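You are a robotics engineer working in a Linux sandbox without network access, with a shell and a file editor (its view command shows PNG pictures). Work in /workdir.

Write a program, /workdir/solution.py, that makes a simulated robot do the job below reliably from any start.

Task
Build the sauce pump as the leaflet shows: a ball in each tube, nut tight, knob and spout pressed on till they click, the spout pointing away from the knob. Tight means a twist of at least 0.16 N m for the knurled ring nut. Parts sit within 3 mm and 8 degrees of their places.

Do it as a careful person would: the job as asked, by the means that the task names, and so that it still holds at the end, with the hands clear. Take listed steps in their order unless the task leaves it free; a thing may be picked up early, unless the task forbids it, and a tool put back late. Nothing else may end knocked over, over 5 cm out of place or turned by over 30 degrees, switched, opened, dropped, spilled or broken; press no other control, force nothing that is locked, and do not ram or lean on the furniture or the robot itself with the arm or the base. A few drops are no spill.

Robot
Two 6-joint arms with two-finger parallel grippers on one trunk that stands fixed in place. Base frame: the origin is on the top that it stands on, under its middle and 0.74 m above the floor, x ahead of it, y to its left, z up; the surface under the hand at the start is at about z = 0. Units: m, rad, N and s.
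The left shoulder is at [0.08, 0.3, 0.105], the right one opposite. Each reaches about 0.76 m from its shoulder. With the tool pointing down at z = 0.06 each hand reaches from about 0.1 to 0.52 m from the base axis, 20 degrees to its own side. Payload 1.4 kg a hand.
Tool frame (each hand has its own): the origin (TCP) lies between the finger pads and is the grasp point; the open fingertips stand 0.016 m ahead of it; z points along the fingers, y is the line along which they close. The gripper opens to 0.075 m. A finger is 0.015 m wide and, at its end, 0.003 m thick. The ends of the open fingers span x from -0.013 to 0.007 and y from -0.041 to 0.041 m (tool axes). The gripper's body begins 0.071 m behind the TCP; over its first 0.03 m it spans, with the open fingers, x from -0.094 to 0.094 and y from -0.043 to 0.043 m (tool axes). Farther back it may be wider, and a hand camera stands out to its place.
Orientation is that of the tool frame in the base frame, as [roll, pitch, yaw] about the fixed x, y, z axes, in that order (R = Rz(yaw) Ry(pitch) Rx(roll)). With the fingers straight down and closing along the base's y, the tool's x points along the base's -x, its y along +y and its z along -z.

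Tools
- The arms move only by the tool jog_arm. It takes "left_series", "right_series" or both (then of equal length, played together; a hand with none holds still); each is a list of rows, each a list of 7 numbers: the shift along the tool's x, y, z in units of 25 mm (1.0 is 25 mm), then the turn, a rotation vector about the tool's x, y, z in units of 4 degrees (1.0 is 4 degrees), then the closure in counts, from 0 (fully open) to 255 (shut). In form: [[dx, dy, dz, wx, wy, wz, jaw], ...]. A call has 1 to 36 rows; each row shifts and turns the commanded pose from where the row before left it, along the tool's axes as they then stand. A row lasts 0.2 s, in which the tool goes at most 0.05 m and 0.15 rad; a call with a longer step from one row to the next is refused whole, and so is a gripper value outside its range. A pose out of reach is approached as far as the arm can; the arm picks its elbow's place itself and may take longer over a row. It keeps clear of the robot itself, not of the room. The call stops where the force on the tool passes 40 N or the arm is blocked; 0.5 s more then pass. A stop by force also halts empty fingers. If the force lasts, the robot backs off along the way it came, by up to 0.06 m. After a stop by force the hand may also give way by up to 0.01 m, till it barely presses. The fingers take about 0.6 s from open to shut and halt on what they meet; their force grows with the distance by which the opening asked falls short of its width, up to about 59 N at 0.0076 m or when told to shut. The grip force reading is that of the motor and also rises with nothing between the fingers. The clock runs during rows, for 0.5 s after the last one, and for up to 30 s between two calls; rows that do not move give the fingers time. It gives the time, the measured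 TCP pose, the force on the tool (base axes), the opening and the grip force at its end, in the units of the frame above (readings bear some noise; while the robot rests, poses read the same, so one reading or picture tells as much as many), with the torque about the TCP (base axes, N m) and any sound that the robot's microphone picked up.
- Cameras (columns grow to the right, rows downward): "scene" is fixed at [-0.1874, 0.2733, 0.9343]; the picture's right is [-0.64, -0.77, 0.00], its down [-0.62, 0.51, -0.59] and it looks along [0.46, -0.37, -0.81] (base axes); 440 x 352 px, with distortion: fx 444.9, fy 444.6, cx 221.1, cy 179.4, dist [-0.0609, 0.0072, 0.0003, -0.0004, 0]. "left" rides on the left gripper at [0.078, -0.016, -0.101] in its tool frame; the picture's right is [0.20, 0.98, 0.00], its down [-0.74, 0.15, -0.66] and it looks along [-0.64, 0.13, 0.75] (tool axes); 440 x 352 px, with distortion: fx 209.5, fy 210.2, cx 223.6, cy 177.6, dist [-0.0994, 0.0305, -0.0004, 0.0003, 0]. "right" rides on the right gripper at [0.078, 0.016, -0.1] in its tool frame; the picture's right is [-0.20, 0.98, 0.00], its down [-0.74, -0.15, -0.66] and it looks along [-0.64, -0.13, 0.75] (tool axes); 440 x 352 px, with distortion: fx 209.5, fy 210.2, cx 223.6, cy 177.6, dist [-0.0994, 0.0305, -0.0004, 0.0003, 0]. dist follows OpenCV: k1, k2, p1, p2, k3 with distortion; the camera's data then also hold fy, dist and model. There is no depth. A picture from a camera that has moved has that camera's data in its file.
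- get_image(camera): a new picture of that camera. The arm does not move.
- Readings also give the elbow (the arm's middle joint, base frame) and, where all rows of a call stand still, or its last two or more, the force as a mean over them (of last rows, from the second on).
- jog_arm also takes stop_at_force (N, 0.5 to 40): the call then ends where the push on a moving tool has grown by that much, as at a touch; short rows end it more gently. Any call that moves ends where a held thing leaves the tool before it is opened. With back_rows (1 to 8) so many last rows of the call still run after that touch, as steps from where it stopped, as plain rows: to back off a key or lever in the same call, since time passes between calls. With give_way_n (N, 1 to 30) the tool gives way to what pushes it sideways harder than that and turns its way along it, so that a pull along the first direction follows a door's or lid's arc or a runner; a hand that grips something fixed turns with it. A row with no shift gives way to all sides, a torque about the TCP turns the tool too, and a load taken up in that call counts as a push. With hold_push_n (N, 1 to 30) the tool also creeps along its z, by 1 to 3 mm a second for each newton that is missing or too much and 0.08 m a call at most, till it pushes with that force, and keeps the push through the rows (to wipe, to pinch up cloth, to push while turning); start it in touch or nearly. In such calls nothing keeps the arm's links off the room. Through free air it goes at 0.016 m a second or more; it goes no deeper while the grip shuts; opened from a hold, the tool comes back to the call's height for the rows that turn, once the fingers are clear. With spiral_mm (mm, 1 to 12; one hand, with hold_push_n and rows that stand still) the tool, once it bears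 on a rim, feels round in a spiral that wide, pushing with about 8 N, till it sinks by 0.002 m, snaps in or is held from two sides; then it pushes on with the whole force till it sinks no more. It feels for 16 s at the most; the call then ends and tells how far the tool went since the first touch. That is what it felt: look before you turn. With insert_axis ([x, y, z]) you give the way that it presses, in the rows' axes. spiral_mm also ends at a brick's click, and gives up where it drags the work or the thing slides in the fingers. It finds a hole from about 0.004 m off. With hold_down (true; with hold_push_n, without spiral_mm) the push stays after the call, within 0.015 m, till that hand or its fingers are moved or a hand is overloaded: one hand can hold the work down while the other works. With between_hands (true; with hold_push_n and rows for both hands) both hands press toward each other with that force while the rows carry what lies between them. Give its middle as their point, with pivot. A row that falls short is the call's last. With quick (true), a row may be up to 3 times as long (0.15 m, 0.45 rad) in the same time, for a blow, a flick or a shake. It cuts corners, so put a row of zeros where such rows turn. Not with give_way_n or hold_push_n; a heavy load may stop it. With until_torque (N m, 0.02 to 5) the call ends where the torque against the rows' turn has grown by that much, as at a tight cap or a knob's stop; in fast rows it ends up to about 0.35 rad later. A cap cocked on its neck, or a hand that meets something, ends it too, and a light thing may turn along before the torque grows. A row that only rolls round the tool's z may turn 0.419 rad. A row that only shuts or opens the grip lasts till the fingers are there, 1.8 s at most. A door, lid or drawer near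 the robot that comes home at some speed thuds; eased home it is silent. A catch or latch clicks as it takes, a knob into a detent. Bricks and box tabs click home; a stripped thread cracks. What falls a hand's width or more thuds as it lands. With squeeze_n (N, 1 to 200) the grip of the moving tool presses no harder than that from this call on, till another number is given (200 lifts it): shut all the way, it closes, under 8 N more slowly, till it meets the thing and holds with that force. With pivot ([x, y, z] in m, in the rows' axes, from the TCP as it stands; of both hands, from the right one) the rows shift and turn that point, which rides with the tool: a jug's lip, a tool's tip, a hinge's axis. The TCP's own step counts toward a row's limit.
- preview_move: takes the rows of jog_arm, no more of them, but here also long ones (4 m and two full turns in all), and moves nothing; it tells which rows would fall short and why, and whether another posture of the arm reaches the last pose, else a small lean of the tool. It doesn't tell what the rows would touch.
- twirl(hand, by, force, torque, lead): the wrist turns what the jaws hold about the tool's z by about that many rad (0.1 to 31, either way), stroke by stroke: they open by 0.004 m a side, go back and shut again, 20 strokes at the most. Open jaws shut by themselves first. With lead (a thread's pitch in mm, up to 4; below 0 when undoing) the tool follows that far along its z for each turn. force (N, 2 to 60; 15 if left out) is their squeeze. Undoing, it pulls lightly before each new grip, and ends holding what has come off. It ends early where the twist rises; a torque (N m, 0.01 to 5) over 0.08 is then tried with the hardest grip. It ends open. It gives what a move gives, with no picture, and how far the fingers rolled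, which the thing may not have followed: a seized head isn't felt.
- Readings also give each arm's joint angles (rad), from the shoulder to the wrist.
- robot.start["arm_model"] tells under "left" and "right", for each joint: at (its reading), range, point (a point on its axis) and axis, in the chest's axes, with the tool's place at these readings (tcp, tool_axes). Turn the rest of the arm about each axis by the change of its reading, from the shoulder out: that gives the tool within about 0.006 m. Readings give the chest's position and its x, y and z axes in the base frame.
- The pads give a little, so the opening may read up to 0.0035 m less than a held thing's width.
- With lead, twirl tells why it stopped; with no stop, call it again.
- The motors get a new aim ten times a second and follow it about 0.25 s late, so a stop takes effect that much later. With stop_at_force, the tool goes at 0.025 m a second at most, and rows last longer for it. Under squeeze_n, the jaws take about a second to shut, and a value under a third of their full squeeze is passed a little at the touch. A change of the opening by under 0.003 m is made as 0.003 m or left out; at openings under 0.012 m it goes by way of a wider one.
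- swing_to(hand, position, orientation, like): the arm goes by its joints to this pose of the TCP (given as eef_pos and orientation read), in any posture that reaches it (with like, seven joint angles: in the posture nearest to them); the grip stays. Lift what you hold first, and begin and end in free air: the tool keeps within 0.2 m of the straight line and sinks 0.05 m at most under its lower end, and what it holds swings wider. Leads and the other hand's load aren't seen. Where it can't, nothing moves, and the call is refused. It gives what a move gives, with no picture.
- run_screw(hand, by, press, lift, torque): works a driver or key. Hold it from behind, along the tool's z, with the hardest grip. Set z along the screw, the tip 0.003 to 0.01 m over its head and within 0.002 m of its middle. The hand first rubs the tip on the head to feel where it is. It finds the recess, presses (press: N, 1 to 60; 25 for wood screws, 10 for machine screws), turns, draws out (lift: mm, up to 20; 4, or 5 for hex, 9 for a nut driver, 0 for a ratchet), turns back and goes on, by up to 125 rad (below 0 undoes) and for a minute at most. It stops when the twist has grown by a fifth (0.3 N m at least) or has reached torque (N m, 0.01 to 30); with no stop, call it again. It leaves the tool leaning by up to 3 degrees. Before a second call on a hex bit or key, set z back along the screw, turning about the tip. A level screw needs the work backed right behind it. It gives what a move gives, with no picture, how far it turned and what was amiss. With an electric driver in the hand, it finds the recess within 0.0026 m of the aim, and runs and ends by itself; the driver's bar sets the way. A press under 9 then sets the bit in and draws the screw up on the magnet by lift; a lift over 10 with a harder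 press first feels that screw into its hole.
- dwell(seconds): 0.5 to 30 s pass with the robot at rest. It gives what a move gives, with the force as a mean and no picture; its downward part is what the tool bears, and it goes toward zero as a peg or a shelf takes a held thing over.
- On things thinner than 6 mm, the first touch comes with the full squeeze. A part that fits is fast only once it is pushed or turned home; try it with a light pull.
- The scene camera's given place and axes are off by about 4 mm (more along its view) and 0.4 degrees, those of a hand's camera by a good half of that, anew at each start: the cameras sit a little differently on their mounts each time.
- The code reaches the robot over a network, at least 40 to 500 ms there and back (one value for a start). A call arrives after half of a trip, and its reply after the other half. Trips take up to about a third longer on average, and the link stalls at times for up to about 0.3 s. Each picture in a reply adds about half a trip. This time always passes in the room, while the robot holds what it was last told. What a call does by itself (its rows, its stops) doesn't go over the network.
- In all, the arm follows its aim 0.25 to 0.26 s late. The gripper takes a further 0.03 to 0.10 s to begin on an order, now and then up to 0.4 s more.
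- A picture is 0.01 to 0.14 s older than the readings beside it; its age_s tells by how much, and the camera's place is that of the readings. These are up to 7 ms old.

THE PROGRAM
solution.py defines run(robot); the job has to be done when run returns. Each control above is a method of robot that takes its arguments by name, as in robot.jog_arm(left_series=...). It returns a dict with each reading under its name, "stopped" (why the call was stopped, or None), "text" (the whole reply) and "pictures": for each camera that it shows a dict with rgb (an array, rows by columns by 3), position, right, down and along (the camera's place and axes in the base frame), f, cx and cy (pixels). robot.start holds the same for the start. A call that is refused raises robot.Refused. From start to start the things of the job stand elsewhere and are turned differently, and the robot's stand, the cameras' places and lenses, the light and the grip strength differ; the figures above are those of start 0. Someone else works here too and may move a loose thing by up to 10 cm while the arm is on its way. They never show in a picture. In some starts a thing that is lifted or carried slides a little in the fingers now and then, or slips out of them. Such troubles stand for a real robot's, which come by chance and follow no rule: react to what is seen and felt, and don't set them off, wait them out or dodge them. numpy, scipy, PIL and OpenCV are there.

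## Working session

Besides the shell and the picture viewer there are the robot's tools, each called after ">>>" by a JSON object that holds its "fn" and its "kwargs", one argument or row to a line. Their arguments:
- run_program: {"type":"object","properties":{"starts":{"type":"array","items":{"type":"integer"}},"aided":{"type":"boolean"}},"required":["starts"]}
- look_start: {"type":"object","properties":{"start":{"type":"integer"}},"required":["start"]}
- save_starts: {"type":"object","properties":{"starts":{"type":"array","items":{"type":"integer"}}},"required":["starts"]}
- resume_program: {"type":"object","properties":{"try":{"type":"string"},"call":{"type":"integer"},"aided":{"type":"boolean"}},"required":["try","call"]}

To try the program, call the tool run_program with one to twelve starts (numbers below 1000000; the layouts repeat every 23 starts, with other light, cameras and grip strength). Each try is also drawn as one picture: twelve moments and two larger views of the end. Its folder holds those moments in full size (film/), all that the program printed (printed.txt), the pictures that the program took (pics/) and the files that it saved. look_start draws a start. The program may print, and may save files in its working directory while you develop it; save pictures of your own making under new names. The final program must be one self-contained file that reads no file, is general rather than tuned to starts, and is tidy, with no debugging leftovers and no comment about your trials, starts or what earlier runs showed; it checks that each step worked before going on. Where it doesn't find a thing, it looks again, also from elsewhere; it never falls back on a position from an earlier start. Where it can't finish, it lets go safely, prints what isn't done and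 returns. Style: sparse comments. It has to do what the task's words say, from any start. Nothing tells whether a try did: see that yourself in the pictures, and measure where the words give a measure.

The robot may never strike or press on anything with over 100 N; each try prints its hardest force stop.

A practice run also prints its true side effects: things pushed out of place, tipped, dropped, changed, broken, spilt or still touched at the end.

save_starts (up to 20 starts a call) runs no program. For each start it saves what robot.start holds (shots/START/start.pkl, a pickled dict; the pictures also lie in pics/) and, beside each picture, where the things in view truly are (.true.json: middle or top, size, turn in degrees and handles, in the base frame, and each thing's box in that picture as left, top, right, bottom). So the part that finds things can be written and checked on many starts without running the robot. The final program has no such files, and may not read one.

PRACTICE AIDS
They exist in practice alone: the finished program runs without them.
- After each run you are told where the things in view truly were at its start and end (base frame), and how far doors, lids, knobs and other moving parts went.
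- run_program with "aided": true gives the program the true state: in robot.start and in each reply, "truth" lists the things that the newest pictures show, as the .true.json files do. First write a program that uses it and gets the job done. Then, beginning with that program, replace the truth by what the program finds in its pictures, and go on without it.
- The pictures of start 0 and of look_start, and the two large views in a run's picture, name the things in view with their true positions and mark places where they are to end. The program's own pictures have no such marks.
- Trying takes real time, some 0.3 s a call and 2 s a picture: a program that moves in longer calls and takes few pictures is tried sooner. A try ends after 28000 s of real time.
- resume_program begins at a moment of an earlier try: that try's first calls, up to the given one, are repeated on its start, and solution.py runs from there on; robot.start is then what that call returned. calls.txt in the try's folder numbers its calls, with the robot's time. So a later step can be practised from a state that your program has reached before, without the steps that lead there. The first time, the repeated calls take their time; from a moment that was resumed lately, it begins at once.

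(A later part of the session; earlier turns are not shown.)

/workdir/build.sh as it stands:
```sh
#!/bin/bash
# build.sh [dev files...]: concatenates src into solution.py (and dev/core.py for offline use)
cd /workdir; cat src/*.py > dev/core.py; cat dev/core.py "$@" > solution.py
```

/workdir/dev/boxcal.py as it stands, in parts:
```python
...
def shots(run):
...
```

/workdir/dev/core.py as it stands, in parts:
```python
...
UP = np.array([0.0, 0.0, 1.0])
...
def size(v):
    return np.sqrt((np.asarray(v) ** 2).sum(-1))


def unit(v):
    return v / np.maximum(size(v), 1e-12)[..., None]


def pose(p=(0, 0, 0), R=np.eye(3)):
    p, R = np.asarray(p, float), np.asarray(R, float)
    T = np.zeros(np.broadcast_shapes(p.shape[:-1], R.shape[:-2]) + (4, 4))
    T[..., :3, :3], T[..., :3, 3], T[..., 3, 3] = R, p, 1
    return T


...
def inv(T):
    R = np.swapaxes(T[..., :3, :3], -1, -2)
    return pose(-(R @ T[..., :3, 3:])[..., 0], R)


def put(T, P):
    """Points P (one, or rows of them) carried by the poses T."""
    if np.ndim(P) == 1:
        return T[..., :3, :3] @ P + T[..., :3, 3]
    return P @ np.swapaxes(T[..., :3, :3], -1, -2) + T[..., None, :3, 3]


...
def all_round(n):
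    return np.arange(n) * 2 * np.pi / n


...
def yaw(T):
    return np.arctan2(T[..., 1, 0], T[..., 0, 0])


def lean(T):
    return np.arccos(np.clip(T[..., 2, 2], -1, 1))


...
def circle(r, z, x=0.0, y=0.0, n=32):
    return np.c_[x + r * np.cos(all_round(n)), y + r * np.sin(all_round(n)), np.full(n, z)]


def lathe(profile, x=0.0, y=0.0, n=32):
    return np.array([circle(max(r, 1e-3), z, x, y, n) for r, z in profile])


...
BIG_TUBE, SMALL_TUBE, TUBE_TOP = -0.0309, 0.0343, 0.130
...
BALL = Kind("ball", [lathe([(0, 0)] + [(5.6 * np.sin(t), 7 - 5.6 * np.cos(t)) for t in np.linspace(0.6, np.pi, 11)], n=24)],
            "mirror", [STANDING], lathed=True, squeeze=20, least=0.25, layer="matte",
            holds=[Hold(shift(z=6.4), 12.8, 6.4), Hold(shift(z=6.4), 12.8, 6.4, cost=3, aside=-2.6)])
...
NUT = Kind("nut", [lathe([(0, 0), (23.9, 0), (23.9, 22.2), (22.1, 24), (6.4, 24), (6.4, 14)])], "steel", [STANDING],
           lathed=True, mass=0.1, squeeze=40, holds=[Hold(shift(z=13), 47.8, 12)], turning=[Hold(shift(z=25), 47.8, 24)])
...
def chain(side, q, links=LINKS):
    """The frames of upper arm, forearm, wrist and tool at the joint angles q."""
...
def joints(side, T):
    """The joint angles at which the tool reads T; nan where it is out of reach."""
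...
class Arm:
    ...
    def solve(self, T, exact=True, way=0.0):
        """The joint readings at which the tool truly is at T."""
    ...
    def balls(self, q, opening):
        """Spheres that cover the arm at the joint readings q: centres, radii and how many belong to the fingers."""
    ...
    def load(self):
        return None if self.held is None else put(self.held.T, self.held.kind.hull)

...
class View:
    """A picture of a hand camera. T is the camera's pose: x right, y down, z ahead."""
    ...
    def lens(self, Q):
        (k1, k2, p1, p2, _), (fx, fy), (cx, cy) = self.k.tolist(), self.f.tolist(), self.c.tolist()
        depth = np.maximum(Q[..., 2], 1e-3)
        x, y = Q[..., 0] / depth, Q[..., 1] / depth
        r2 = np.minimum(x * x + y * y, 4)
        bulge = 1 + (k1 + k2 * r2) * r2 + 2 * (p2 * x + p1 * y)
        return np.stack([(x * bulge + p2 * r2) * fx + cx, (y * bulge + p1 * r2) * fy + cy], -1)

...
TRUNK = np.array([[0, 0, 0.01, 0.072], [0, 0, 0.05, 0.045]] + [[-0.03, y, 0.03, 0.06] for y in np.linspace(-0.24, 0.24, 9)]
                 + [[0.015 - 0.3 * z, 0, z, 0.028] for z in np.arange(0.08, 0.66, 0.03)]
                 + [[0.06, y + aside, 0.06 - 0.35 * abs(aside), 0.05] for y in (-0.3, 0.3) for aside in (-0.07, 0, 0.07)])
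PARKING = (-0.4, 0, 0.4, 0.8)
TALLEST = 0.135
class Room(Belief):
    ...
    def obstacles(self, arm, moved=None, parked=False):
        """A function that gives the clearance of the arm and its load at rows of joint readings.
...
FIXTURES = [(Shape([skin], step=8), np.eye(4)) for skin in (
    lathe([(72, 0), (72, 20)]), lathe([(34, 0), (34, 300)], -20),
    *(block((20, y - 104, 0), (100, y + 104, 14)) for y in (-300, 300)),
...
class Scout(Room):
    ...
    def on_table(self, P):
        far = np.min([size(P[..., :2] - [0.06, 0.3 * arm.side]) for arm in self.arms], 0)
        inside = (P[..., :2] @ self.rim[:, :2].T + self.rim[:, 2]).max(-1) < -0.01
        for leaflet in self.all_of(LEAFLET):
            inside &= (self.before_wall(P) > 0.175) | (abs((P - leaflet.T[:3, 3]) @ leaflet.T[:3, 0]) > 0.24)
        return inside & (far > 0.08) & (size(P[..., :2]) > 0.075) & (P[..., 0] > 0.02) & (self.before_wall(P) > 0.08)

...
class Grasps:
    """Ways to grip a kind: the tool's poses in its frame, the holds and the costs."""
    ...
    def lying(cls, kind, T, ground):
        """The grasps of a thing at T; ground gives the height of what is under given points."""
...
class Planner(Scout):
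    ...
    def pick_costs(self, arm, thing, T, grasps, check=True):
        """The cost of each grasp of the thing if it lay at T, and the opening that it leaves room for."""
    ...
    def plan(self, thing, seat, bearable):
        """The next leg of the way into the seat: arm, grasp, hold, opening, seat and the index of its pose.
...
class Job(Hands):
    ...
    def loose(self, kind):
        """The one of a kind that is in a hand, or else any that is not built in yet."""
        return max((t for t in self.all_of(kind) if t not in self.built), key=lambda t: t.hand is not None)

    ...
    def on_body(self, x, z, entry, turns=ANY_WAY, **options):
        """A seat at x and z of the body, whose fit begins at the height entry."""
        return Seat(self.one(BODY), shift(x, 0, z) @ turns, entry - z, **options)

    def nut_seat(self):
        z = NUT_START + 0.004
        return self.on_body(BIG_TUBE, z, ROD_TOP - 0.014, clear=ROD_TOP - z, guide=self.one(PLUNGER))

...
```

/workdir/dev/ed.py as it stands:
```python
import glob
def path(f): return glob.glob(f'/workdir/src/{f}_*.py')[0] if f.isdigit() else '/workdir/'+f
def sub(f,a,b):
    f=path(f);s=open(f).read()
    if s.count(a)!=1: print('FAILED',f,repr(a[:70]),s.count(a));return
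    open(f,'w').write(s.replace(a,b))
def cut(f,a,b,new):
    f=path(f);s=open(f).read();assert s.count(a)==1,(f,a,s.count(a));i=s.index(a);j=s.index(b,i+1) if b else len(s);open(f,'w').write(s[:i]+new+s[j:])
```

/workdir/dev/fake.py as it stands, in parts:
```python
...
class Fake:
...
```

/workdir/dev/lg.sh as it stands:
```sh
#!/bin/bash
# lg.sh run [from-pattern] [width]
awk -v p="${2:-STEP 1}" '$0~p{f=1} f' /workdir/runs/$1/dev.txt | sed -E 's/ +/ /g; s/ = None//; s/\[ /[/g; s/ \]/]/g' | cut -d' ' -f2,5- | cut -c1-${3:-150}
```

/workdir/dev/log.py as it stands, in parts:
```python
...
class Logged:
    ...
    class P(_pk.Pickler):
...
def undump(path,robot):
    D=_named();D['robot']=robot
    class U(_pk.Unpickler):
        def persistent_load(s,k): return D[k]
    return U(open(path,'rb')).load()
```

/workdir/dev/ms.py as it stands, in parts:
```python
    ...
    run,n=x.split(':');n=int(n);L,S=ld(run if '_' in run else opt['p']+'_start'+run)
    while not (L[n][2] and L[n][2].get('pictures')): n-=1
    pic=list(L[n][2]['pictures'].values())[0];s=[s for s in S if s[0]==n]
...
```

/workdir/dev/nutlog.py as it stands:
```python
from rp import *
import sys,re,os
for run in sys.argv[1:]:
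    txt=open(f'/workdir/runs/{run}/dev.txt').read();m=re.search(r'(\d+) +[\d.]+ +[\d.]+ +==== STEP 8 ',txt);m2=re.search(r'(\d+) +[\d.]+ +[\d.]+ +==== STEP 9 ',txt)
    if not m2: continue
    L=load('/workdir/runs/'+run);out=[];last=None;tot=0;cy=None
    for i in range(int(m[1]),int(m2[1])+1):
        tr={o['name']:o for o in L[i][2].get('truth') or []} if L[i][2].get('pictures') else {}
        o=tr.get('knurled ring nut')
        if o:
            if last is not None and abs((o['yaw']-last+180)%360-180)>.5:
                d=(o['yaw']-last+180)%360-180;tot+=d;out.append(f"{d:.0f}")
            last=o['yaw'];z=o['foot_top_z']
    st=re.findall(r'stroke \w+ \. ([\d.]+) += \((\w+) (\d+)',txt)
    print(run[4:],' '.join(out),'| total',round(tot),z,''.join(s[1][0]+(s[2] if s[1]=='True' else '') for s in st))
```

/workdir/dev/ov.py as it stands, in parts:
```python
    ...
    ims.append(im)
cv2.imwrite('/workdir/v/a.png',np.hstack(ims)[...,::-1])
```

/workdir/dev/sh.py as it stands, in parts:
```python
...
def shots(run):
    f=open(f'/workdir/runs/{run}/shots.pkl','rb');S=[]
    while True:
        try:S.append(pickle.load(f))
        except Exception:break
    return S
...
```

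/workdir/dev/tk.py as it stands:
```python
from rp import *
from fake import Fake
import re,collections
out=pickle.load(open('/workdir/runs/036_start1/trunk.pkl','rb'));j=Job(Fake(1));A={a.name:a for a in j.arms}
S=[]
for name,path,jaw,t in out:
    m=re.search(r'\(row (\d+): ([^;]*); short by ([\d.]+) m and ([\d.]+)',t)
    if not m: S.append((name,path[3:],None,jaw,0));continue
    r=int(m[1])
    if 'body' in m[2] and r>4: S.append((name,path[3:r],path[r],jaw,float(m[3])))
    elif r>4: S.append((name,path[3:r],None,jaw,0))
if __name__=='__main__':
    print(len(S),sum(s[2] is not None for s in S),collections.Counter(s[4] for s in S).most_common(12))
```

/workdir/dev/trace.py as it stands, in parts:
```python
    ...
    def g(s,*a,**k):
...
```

```bash
cd /workdir; cat >> dev/tk.py <<'E'
def cyl(C,cx,R,H):
    a=size(C[...,:2]-[cx,0])-R;b=C[...,2]-H
    return np.hypot(a.clip(0),b.clip(0))+np.minimum(np.maximum(a,b),0)
def dist(C,r,p):
    z=np.clip(C[...,2],.08,.66);pole=size(C-np.stack([p[6]-p[7]*z,0*z,z],-1))-p[8]
    return np.stack([cyl(C,*p[:3]),cyl(C,*p[3:6]),pole],-2)-r
P0=[0.001,0.054,0.051,-0.001,0.036,0.095,0.03,0.301,0.015]
def J(r,side): return joints(1. if side=='left' else -1.,pose(r[side+'_eef_pos'],Rotation.from_euler('xyz',r[side+'_orientation']).as_matrix()))
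E
dev/py - <<'E'
from tk import *
B=pickle.load(open('/tmp/B.pkl','rb'));n=0
for name,q,jaw in B:
    a=A[name];c,r,f=a.balls(q,.075);D=dist(c[:-7],r[:-7],P0)
    if D.min()>.012 and n<40: n+=1;print(name[0],q.round(2),chain(a.side,q)[3][:3,3].round(3),round(D.min(),3),round(float(j.obstacles(a,parked=True)(q[None],.075,tips=.02)[0]),3))
for run,calls,s in (('035_start231',(287,298,305,325,343,352),'left'),('033_start205',(240,),'right'),('033_start205',(253,),'left'),('035_start236',(245,),'left'),('033_start209',range(96,103),'left'),('033_start209',range(96,103),'right')):
    L=load('/workdir/runs/'+run)
    for i in calls:
        r=L[i][2]
        if s+'_eef_pos' not in r: continue
        q=J(r,s);o=[]
        for w in (r[s+'_gripper_width'],.075):
            c,rr,f=A[s].balls(q,w);D=dist(c[:-7],rr[:-7],P0);k,b=np.unravel_index(D.argmin(),D.shape);o.append((round(D.min()*1000,1),int(k),int(b-f)))
        if o[0][0]<60: print(run,i,s,np.round(r[s+'_eef_pos'],3),round(r[s+'_gripper_width'],3),o)
E
```

```text
l [ 0.89 -0.41  2.61  0.84  1.3   0.64] [0.09  0.15  0.022] 0.078 -0.012
l [ 1.53  0.51  1.84  0.39  2.07 -1.52] [ 0.196 -0.137  0.023] 0.022 -0.007
l [ 0.95 -0.61  2.58  0.98  1.62 -0.63] [0.162 0.217 0.04 ] 0.12 -0.01
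l [ 0.76 -0.06  2.37  0.99  1.48 -0.32] [0.165 0.199 0.017] 0.134 -0.014
l [ 1.15 -0.28  2.46  1.    1.61 -0.59] [0.145 0.187 0.031] 0.079 -0.007
l [ 0.96 -0.35  2.46  1.21  1.48 -1.43] [0.153 0.216 0.039] 0.123 -0.006
l [ 1.48 -0.09  2.4   1.02  1.58  0.59] [0.05  0.16  0.019] 0.021 -0.029
l [ 1.17 -0.35  2.47  0.96  1.65 -0.47] [0.147 0.181 0.035] 0.079 -0.012
l [ 1.17 -0.81  2.46  1.16  1.64 -0.95] [0.155 0.198 0.093] 0.14 0.002
l [ 1.72 -0.8   2.68  0.97  2.23 -0.44] [0.161 0.185 0.074] 0.099 -0.014
l [ 1.08 -0.29  2.49  1.    1.49  0.61] [0.085 0.169 0.027] 0.082 -0.014
l [ 1.27 -0.48  2.29  1.4   1.61 -0.59] [0.12  0.215 0.104] 0.123 -0.014
l [1.39 0.7  1.28 1.02 1.43 0.58] [ 0.09  -0.137  0.027] 0.035 -0.007
l [ 0.67 -0.42  2.41  1.31  1.63  0.51] [0.121 0.238 0.069] 0.164 -0.004
l [ 1.45 -0.68  2.75  0.6   1.52  0.66] [0.047 0.121 0.018] 0.032 -0.027
l [ 0.59 -0.09  2.4   0.9   1.04 -0.26] [0.153 0.148 0.028] 0.115 -0.013
l [ 1.13 -0.43  2.64  0.53  1.01 -0.62] [0.084 0.092 0.022] 0.044 -0.02
l [ 1.27 -0.69  2.29  1.41  1.67  0.74] [0.077 0.202 0.116] 0.131 -0.015
l [ 0.6  -0.66  2.62  1.02  1.48 -1.41] [0.19  0.245 0.034] 0.168 -0.001
l [ 0.49 -0.41  2.55  1.04  1.2  -0.88] [0.15  0.22  0.025] 0.151 -0.011
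l [ 0.6  -0.46  2.57  1.09  1.18 -1.67] [0.158 0.206 0.022] 0.154 -0.007
l [ 0.88 -0.51  2.67  0.68  1.05 -0.64] [0.117 0.135 0.018] 0.087 -0.015
l [ 1.02 -0.42  2.52  0.98  1.53  0.85] [0.1   0.159 0.034] 0.089 -0.009
l [ 0.96 -0.47  2.6   0.9   1.76 -0.56] [0.178 0.225 0.025] 0.122 -0.013
l [ 0.96 -0.37  2.55  1.11  1.55 -1.79] [0.168 0.212 0.021] 0.111 -0.015
l [ 0.88 -0.35  2.53  0.75  1.49 -0.47] [0.178 0.167 0.018] 0.111 -0.014
l [ 1.19 -0.49  2.73  0.45  0.94 -0.72] [0.061 0.093 0.016] 0.045 -0.025
l [ 0.72 -0.25  2.52  1.04  1.47 -0.76] [0.152 0.237 0.015] 0.13 -0.009
l [ 1.11 -1.    2.46  0.89  1.55 -0.45] [0.152 0.148 0.135] 0.136 -0.015
l [ 0.37 -0.38  2.52  1.12  1.56  0.61] [0.14  0.24  0.035] 0.165 -0.004
l [1.37 0.39 1.95 0.36 1.33 1.73] [ 0.065 -0.148  0.022] 0.033 -0.015
r [1.43 0.83 1.01 1.26 1.61 0.69] [0.103 0.141 0.032] 0.052 -0.056
r [ 1.33 -0.33  2.46  1.14  1.56 -1.67] [ 0.135 -0.167  0.037] 0.065 -0.01
r [ 0.84 -0.27  2.43  0.83  1.55 -0.2 ] [ 0.184 -0.169  0.028] 0.135 -0.017
r [ 1.47 -0.38  2.56  0.71  1.23 -0.55] [ 0.044 -0.117  0.019] 0.035 -0.037
r [ 1.45 -0.69  2.79  0.58  1.97 -0.62] [ 0.167 -0.154  0.026] 0.069 -0.02
r [ 1.11 -0.34  2.49  0.99  1.57  0.8 ] [ 0.093 -0.162  0.03 ] 0.08 -0.011
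r [ 1.93 -0.89  2.76  0.55  1.84 -0.45] [ 0.053 -0.102  0.057] 0.05 -0.025
r [ 1.08 -0.4   2.52  0.96  1.62 -0.59] [ 0.153 -0.196  0.031] 0.093 -0.007
r [ 0.77 -0.47  2.59  0.99  1.53 -0.98] [ 0.17  -0.235  0.022] 0.136 -0.001
035_start231 287 left [ 0.104 -0.011  0.02 ] 0.059 [(np.float64(3.6), 1, -5), (np.float64(3.6), 1, -5)]
035_start231 298 left [ 0.103 -0.012  0.02 ] 0.059 [(np.float64(2.4), 1, -9), (np.float64(2.4), 1, -9)]
035_start231 305 left [ 0.105 -0.008  0.02 ] 0.059 [(np.float64(4.0), 1, -5), (np.float64(4.1), 1, -5)]
035_start231 325 left [ 0.1   -0.016  0.038] 0.054 [(np.float64(16.0), 1, 55), (np.float64(16.0), 1, 55)]
035_start231 343 left [ 0.1   -0.015  0.036] 0.054 [(np.float64(13.4), 1, 55), (np.float64(13.4), 1, 55)]
035_start231 352 left [ 0.103 -0.011  0.023] 0.059 [(np.float64(3.0), 1, -9), (np.float64(3.1), 1, -9)]
033_start205 240 right [0.108 0.005 0.027] 0.067 [(np.float64(7.1), 0, -76), (np.float64(3.6), 0, -76)]
033_start205 253 left [ 0.118 -0.011  0.021] 0.067 [(np.float64(14.3), 0, -10), (np.float64(10.6), 0, -10)]
035_start236 245 left [ 0.125 -0.061  0.16 ] 0.015 [(np.float64(-1.7), 2, 55), (np.float64(-1.7), 2, 55)]
033_start209 96 left [ 0.078 -0.015  0.023] 0.033 [(np.float64(16.0), 0, -120), (np.float64(21.8), 2, 55)]
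033_start209 97 left [ 0.078 -0.015  0.022] 0.033 [(np.float64(15.4), 0, -120), (np.float64(21.8), 2, 55)]
033_start209 98 left [ 0.076 -0.015  0.022] 0.033 [(np.float64(13.4), 0, -120), (np.float64(20.3), 0, -120)]
033_start209 99 left [ 0.077 -0.015  0.022] 0.033 [(np.float64(13.9), 0, -120), (np.float64(20.7), 0, -120)]
033_start209 101 left [ 0.076 -0.016  0.022] 0.012 [(np.float64(12.1), 0, -120), (np.float64(20.0), 0, -120)]
033_start209 102 left [ 0.077 -0.014  0.046] 0.012 [(np.float64(12.8), 0, -120), (np.float64(21.2), 0, -120)]
```

```bash
cd /workdir; dev/py - <<'E'
from ed import *
cut('70','TRUNK = ','PARKING =','''TRUNK = np.array([[0, 0, 0.01, 0.056], [0, 0, 0.035, 0.058], [0, 0, 0.07, 0.048]]
                 + [[0.022 - 0.3 * z, 0, z, 0.024] for z in np.arange(0.1, 0.66, 0.02)]
                 + [[-0.05, y * side, 0.02, 0.05] for y in (0.1, 0.15, 0.2, 0.25) for side in (-1, 1)]
                 + [[0.06, y + aside, 0.06 - 0.35 * abs(aside), 0.05] for y in (-0.3, 0.3) for aside in (-0.07, 0, 0.07)])
''')
E
./build.sh; dev/py - <<'E'
from tk import *
for a in j.arms: a.usable=True
B=pickle.load(open('/tmp/B.pkl','rb'));cl={n:j.obstacles(a,parked=True) for n,a in A.items()}
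m=np.array([cl[n](q[None],.075,tips=.03)[0] for n,q,_ in B]);print('clearance at boundary',np.percentile(m*1000,[0,5,25,50,75,95,99,100]).round(1))
for (n,q,_),x in zip(B,m):
    if x>0.001: print(n,q.round(2),chain(A[n].side,q)[3][:3,3].round(3),x.round(4))
for run,calls,s in (('035_start231',(287,298,305,325,343,352),'left'),('033_start205',(240,),'right'),('033_start205',(253,),'left'),('035_start236',(245,),'left')):
    for i in calls:
        jj=undump(f'/workdir/runs/{run}/trouble{i}.pkl',Fake(1));a=[a for a in jj.arms if a.name==s][0]
        c,r,f=a.balls(a.q,a.width);D=size(c[:-7,None]-TRUNK[:31,:3])-r[:-7,None]-TRUNK[:31,3];b,k=np.unravel_index(D.argmin(),D.shape)
        c0=A[s].balls(a.q,a.width)[0]
        print(run,i,(D.min()*1000).round(1),b-f,TRUNK[k].round(3),c[b].round(3),'true-nominal',((c[b]-c0[b])*1000).round())
E
```

```text
clearance at boundary [-41.  -27.  -18.8 -14.5 -10.9  -7.2  -3.4   2.8]
left [ 1.17 -0.81  2.46  1.16  1.64 -0.95] [0.155 0.198 0.093] 0.0021
left [ 1.47 -0.31  2.18  0.91  1.51  0.67] [0.048 0.053 0.108] 0.0019
right [ 0.93 -0.34  2.48  1.14  1.66 -1.99] [ 0.197 -0.208  0.036] 0.0028
035_start231 287 -2.8 -9 [0.    0.    0.07  0.048] [0.05  0.012 0.092] true-nominal [ 2. -0. -2.]
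035_start231 298 -4.9 -9 [0.    0.    0.07  0.048] [0.048 0.012 0.092] true-nominal [ 1.  0. -2.]
035_start231 305 -2.2 -9 [0.    0.    0.07  0.048] [0.05  0.014 0.093] true-nominal [ 1.  0. -2.]
035_start231 325 12.2 55 [0.    0.    0.07  0.048] [-0.003 -0.065  0.118] true-nominal [-4. -1. -0.]
035_start231 343 9.7 55 [0.    0.    0.07  0.048] [-0.004 -0.064  0.116] true-nominal [-4. -1. -0.]
035_start231 352 -3.6 -9 [0.    0.    0.07  0.048] [0.047 0.013 0.095] true-nominal [ 1.  0. -2.]
033_start205 240 16.8 -73 [0.    0.    0.035 0.058] [ 0.078 -0.008  0.064] true-nominal [ 12. -12.  -9.]
033_start205 253 17.4 -6 [0.    0.    0.035 0.058] [0.078 0.019 0.065] true-nominal [ 4.  4. -1.]
035_start236 245 -8.6 55 [-0.032  0.     0.18   0.024] [-0.009 -0.025  0.192] true-nominal [-8. -5. -3.]
```

```bash
cd /workdir; cat dev/ms.py | head -40; dev/py - <<'E'
from tk import *
tiles=[]
for run in ('035_start231','035_start251','035_start232'):
    L=load('/workdir/runs/'+run);f=open(f'/workdir/runs/{run}/shots.pkl','rb');sh={}
    while True:
        try: s=pickle.load(f);sh[s[0]]=s
        except Exception: break
    c=[]
    for n,s in sh.items():
        if n>=len(L) or not L[n][2].get('pictures'): continue
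        name,p=list(L[n][2]['pictures'].items())[0];Q=put(inv(s[1]),np.array([0,0,.07]))
        if Q[2]>.08 and size(Q)<.33 and abs(Q[0]/Q[2])<.8 and -.7<Q[1]/Q[2]<.15: c.append((n,name,p,s[1]))
    for n,name,p,T in c[::max(len(c)//3,1)][:3]:
        im=p['rgb'] if np.ndim(p['rgb'])==3 else cv2.imdecode(p['rgb'],1)
        im=cv2.resize(np.ascontiguousarray((255*(im[:250,:,::-1]/255)**.6).astype(np.uint8)),None,fx=1.5,fy=1.5)
        v=View(j.robot.start['pictures'][name],A[name],[])
        for x,y,z,r in TRUNK[:8]:
            d=unit(np.array([x,y,z])-T[:3,3]);a=unit(np.cross(d,UP));b=np.cross(d,a);t=all_round(60)[:,None]
            for u in v.lens(put(inv(T),[x,y,z]+r*(np.cos(t)*a+np.sin(t)*b))): 
                if abs(u).max()<2000: cv2.circle(im,tuple((u*1.5).astype(int).tolist()),1,(255,0,255),-1)
        cv2.putText(im,f'{run[-3:]}:{n} {T[:3,3].round(2)}',(3,14),0,.5,(0,255,255),1);tiles.append(im)
tiles=tiles[:6]
while len(tiles)%2: tiles.append(tiles[0]*0)
cv2.imwrite('/workdir/v/a.png',np.vstack([np.hstack(tiles[i:i+2]) for i in range(0,len(tiles),2)]))
E
```

```text
"""ms.py run:n run:n .. overlays from several runs"""
from sh import *
import sys,functools
a=sys.argv[1:];opt={x[1]:x[2:] for x in a if x[0]=='-'};a=[x for x in a if x[0]!='-'];ims=[];fx=float(opt.get('x',1.2))
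ld=functools.cache(lambda r:(load('/workdir/runs/'+r),shots(r)))
for x in a:
    run,n=x.split(':');n=int(n);L,S=ld(run if '_' in run else opt['p']+'_start'+run)
    while not (L[n][2] and L[n][2].get('pictures')): n-=1
    pic=list(L[n][2]['pictures'].values())[0];s=[s for s in S if s[0]==n]
    if s and 'r' not in opt:
        s=s[0 if 'f' in opt else -1];im=overlay(mkview(pic,s[1]),[(BY[k].shape,T) for k,T in s[2]],fx)
    else: im=cv2.resize(pic['rgb'],None,fx=fx,fy=fx,interpolation=cv2.INTER_CUBIC)
    ims.append(label(im,f'{run}:{n}'))
sheet(ims,int(opt.get('n',3)))
```

View /workdir/v/a.png

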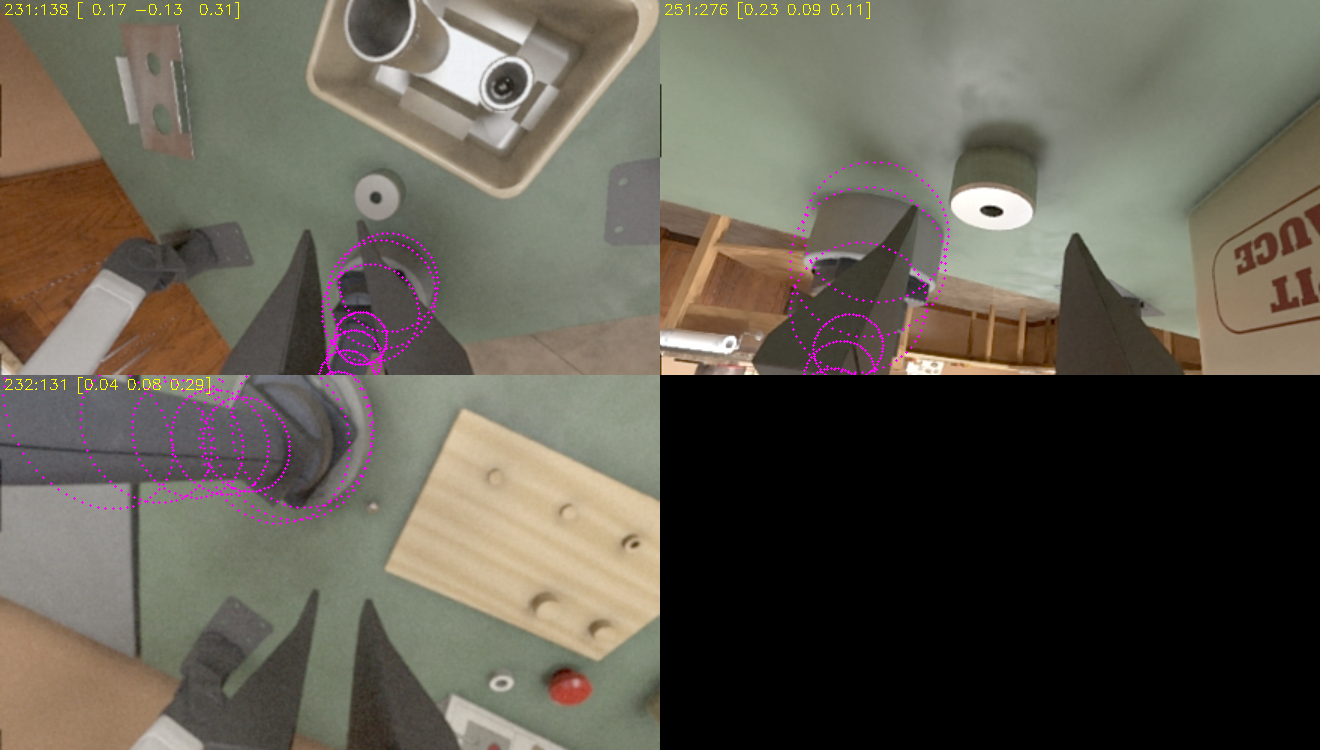

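```bash
cd /workdir; dev/py - <<'E'
from tk import *
for run,k,kind,seat in (('035_start231',7,NUT,lambda j:j.nut_seat()),('035_start232',3,BALL,lambda j:j.on_body(SMALL_TUBE,TUBE_TOP,TUBE_TOP)),('033_start205',7,NUT,lambda j:j.nut_seat()),('035_start251',7,NUT,lambda j:j.nut_seat())):
    jj=undump(f'/workdir/runs/{run}/state{k}.pkl',Fake(1));t=jj.loose(kind);g=Grasps.lying(kind,t.T,jj.ground)
    print(run,t.T[:3,3].round(3))
    for a in jj.arms:
        cost,op=jj.pick_costs(a,t,t.T,g);o=np.argsort(cost)[:3]
        print('  ',a.name,np.isfinite(cost).sum(),cost[o].round(2),op[o].round(3),[(round(np.degrees(lean(t.T@g.T[i]))),round(np.degrees(yaw(t.T@g.T[i])))) for i in o])
    arm,G,hold,op,to,m=jj.plan(t,seat(jj),6);q=arm.solve(t.T@G)
    c,r,f=arm.balls(q,op);D=size(c[:-7,None]-TRUNK[:31,:3])-r[:-7,None]-TRUNK[:31,3]
    c,r,f=A[arm.name].balls(q,.075)
    print('  plan',arm.name,np.degrees([lean(t.T@G),yaw(t.T@G)]).round(),op,to.base is not None,'gap',D.min().round(4),'controller',dist(c[:-7],r[:-7],P0).min().round(4))
E
```

```text
035_start231 [ 0.102 -0.014  0.   ]
   left 14 [1.59 1.78 1.79] [0.06 0.06 0.06] [(165, -146), (172, -146), (157, -146)]
   right 9 [1.4  1.76 1.82] [0.068 0.06  0.06 ] [(165, -131), (165, -146), (172, -146)]
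  plan left [142.  34.] 0.05979999999999999 True gap 0.0127 controller 0.0156
035_start232 [ 0.079 -0.006  0.   ]
   left 12 [2.29 2.68 2.71] [0.033 0.033 0.033] [(158, -170), (158, 175), (165, -170)]
   right 14 [2.27 2.4  2.62] [0.033 0.033 0.033] [(165, 160), (158, -170), (158, 160)]
  plan left [ 158. -170.] 0.0328 True gap 0.0133 controller 0.0077
033_start205 [ 0.121 -0.009  0.001]
   left 73 [0.17 0.18 0.19] [0.068 0.068 0.068] [(180, -166), (173, 119), (172, 134)]
   right 54 [0.14 0.16 0.17] [0.068 0.068 0.068] [(172, -136), (180, -136), (180, -121)]
  plan right [157. -91.] 0.0678 True gap 0.0176 controller 0.0056
035_start251 [ 0.121 -0.008 -0.001]
   left 71 [0.26 0.3  0.3 ] [0.068 0.068 0.068] [(179, -160), (172, 125), (173, -160)]
   right 58 [0.23 0.25 0.27] [0.068 0.068 0.068] [(173, -130), (179, -145), (179, -130)]
  plan right [158. -85.] 0.0678 True gap 0.0179 controller 0.0096
```

```bash
cd /workdir; dev/py - <<'E'
from ed import *
sub('80','lathe([(72, 0), (72, 20)]), lathe([(34, 0), (34, 300)], -20),','lathe([(60, 0), (60, 55)]), lathe([(46, 0), (46, 100)]), lathe([(34, 0), (34, 300)], -20),')
sub('80','(size(P[..., :2]) > 0.075)','(size(P[..., :2]) > 0.068)')
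E
dev/lg.sh 035_start246 "STEP 10" 170 | grep -v "height\|sink" | sed '/STEP 11/q' | head -75; dev/py nutlog.py $(cd runs; ls -d 035_*) | cut -c1-160
```

```text
522 ==== STEP 10 second collar
524 plan collar seat 6 = (right T[1.3 -5.3 15.]l128y-76 . 0.046 seat 14) T[1.3 -5.3 15.]l128y-76
524 > pick right collar T[1.3 -5.3 15.]l128y-76 . 0.046
527 REFIT collar 0.52>0.81 [1.2 0.8 0.3 4.3 -7.9 1.5]
527 look right collar = True boar+72 coll+52/0.8mm P0
527 !! pick there is no room to grip the collar
527 TROUBLE there is no room to grip the collar
528 plan collar seat 6 = (right T[1.2 -4.9 4.1]l75y104 . 0.046 spare 57) T[1.2 -4.9 4.1]l75y104
528 > pick right collar T[1.2 -4.9 4.1]l75y104 . 0.046
530 REFIT collar 0.47>0.73 [-0.7 -0.2 -1. -3.5 6.2 0.2]
530 look right collar = True boar+79 coll+47/1.5mm P0
534 reach T[370.3 -604.1 39.9]l165y30 0.002 miss [-2.2 1.6 -3.2] bias [2. 1. -13. 6. 5. 2.]
535 look right collar = True boar+74 coll+56/0.3mm P0
539 reach T[365.3 -606.9 19.]l164y30 0.001 miss [0.6 1.6 -2.1] bias [0. 6. -0. -2. -1. 2.]
540 look right collar = True boar+81 coll+47/0.2mm P0
544 reach T[365.1 -606.9 19.]l164y30 0.001 miss [-0.6 0.2 -2.3] bias [1. 15. 4. -11. -4. 1.]
545 look right collar = True boar+81 coll+46/0.3mm P0
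549 reach T[365. -606.9 18.9]l164y30 0.001 miss [-0.4 0.3 -1.7] bias [2. 23. 14. -20. -3. 3.]
550 look right collar = True boar+75 coll+49/0.3mm P0
551 set_jaw 0 20 w 22.9
553 look right collar = True boar+77 coll+72/0.3mm P0 held T[7. 0.1 6.1]l74y-94
553 plan collar seat 20 = (right T[1.9 -7.5 5.1]l74y103 . 0.000 spare 43) T[1.9 -7.5 5.1]l74y103
553 > lower right spare 43
555 look right collar = True coll+73/0.2mm P0 held T[6.9 0.1 6.2]l74y-94
557 reach T[223.4 -476.4 46.7]l163y60 0.002 miss [-0.6 -1.3 0.2] bias [5. 4. 2. -6. 2. 4.]
558 look right collar = True coll+68/0.0mm P0 held T[6.9 0.1 6.3]l74y-94
559 reach T[223.4 -476.3 25.7]l163y60 0.002 miss [-0.5 -0.1 1.] bias [5. 4. 2. -6. 2. 4.]
560 look right collar = True coll+68/0.0mm P0 held T[6.9 0.1 6.2]l74y-93
562 > release right 0.046
563 set_jaw 0.046 w 45.8
565 look right collar = True coll+59/2.1mm P0
565 plan collar seat 8 = (right T[2.2 -8.9 12.]l128y-76 . 0.046 seat 14) T[2.2 -8.9 12.]l128y-76
565 > pick right collar T[2.2 -8.9 12.]l128y-76 . 0.046
567 REFIT collar 0.48>0.78 [0.7 0.8 1.8 7.8 -4.8 -0.8]
567 look right collar = True boar+73 coll+48/0.9mm P0
569 reach T[210.1 -495. 36.2]l136y58 0.002 miss [0.4 -0.2 0.7] bias [3. 1. -1. -5. -3. 1.]
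570 look right collar = True boar+66 coll+53/1.7mm P0
572 !! reach the right hand meets something
572 TROUBLE the right hand meets something
573 plan collar seat 6 = (right T[1.6 -6.6 3.6]l75y104 . 0.046 spare 69) T[1.6 -6.6 3.6]l75y104
573 > pick right collar T[1.6 -6.6 3.6]l75y104 . 0.046
575 REFIT collar 0.50>0.67 [-0.3 -0.3 -0.8 -6.1 3.7 0.8]
575 look right collar = True coll+50/1.2mm P0
577 reach T[226.1 -468.8 39.]l164y58 0.002 miss [-1.1 0.6 1.2] bias [5. 4. -2. -4. 0. 3.]
578 look right collar = True coll+40/0.6mm P0
579 reach T[223. -473.7 18.4]l164y58 0.001 miss [-0.6 -0.4 -0.3] bias [5. 4. -2. -4. 0. 3.]
580 look right collar = True coll+63/0.9mm P0
581 set_jaw 0 20 w 22.9
583 look right collar = True coll+64/0.2mm P0 held T[4.9 0. 6.5]l74y-94
583 plan collar seat 20 = (right T[1.9 -7.4 3.]l74y103 . 0.000 spare 133) T[1.9 -7.4 3.]l74y103
583 > lower right spare 133
586 look right collar = True coll+70/0.1mm P0 held T[4.9 0.1 6.4]l74y-94
588 reach T[262.1 77.7 46.2]l163y-119 0.002 miss [-0.2 -1. -0.7] bias [2. 2. -5. -2. 3. 0.]
589 look right collar = True coll+67/0.1mm P0 held T[4.9 0.1 6.4]l74y-94
592 reach T[262.1 77.6 25.3]l163y-119 0.002 miss [1. 0.9 -0.4] bias [-0. -1. -3. 1. 1. -3.]
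593 look right collar = True coll+72/0.1mm P0 held T[4.9 0.1 6.4]l74y-94
595 > release right 0.046
596 set_jaw 0.046 w 45.8
598 look right collar P0
598 TROUBLE the collar has moved
598 > look_over collar T[260.8 76.1 12.7]l89y-29
600 REFIT collar 0.12>0.50 [5.3 13.8 14.1 -40.6 22.5 -14.5]
600 look right collar = True leaf+96 coll-12/11.1mm P0
600 look_over collar T[260.8 76.1 12.7]l89y-29 = True
600 plan collar seat 6 = (left T[-0.1 0.2 5.5]l82y112 . 0.046 seat 8) T[-0.1 0.2 5.5]l82y112
600 > pick left collar T[-0.1 0.2 5.5]l82y112 . 0.046
603 look left collar P0
603 !! pick the collar has moved
603 TROUBLE the collar has moved
605 > look_over collar T[266.1 89.9 26.8]l135y-31
607 look left collar leaf+96 P0
607 > locate collar . (. 0.130)
607 best_guess collar . collar (. 0.130) = (0.545 0.784 T[279.6 100.5 -0.2]l0y55 0.000)
607 plan collar seat 6 = (right T[-4.6 4.6 18.1]l158y135 . 0.046 seat 1) T[-4.6 4.6 18.1]l158y135
607 > pick right collar T[-4.6 4.6 18.1]l158y135 . 0.046
start233 -89 -90 -90 -90 -90 -90 -90 -90 -90 -90 -90 -88 -6 | total -1083 [0.122, 0.146] FFFFFFFFFFFFT4T1
start234 -89 -89 -90 -89 -90 -89 -90 -90 -91 -89 -90 -89 -7 | total -1082 [0.122, 0.146] FFFFFFFFFFFFT3T1
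start236 -89 -89 -90 -89 -89 -89 -90 -89 -90 -89 -90 -89 -12 | total -1084 [0.122, 0.146] FFFFFFFFFFFFT3T2
start238 -89 -90 -89 -89 -89 -90 -89 -90 -88 -90 -89 -88 -12 | total -1082 [0.122, 0.146] FFFFFFFFFFFFT3T2
start241 -91 -91 -90 -90 -90 -90 -90 -90 -91 -89 -90 -88 -2 | total -1082 [0.122, 0.146] FFFFFFFFFFFFT3T1
start243 -90 -89 -90 -90 -89 -89 -90 -89 -90 -89 -90 -88 -9 | total -1082 [0.122, 0.146] FFFFFFFFFFFFT5T1
start246 -91 -90 -89 -90 -89 -90 -89 -91 -89 -89 -89 -87 -10 2 -3 | total -1084 [0.122, 0.146] FFFFFFFFFFFFT3FT3T3
start249 -89 -90 -89 -88 -90 -89 -89 -90 -89 -90 -89 -88 -12 | total -1082 [0.122, 0.146] FFFFFFFFFFFFT3T4
start251 -90 -90 -89 -89 -90 -89 -90 -90 -89 -89 -89 -88 -11 | total -1083 [0.122, 0.146] FFFFFFFFFFFFT4T1
start252 -90 -90 -89 -89 -90 -89 -90 -90 -89 -90 -89 -88 -9 | total -1082 [0.122, 0.146] FFFFFFFFFFFFT4T1
```

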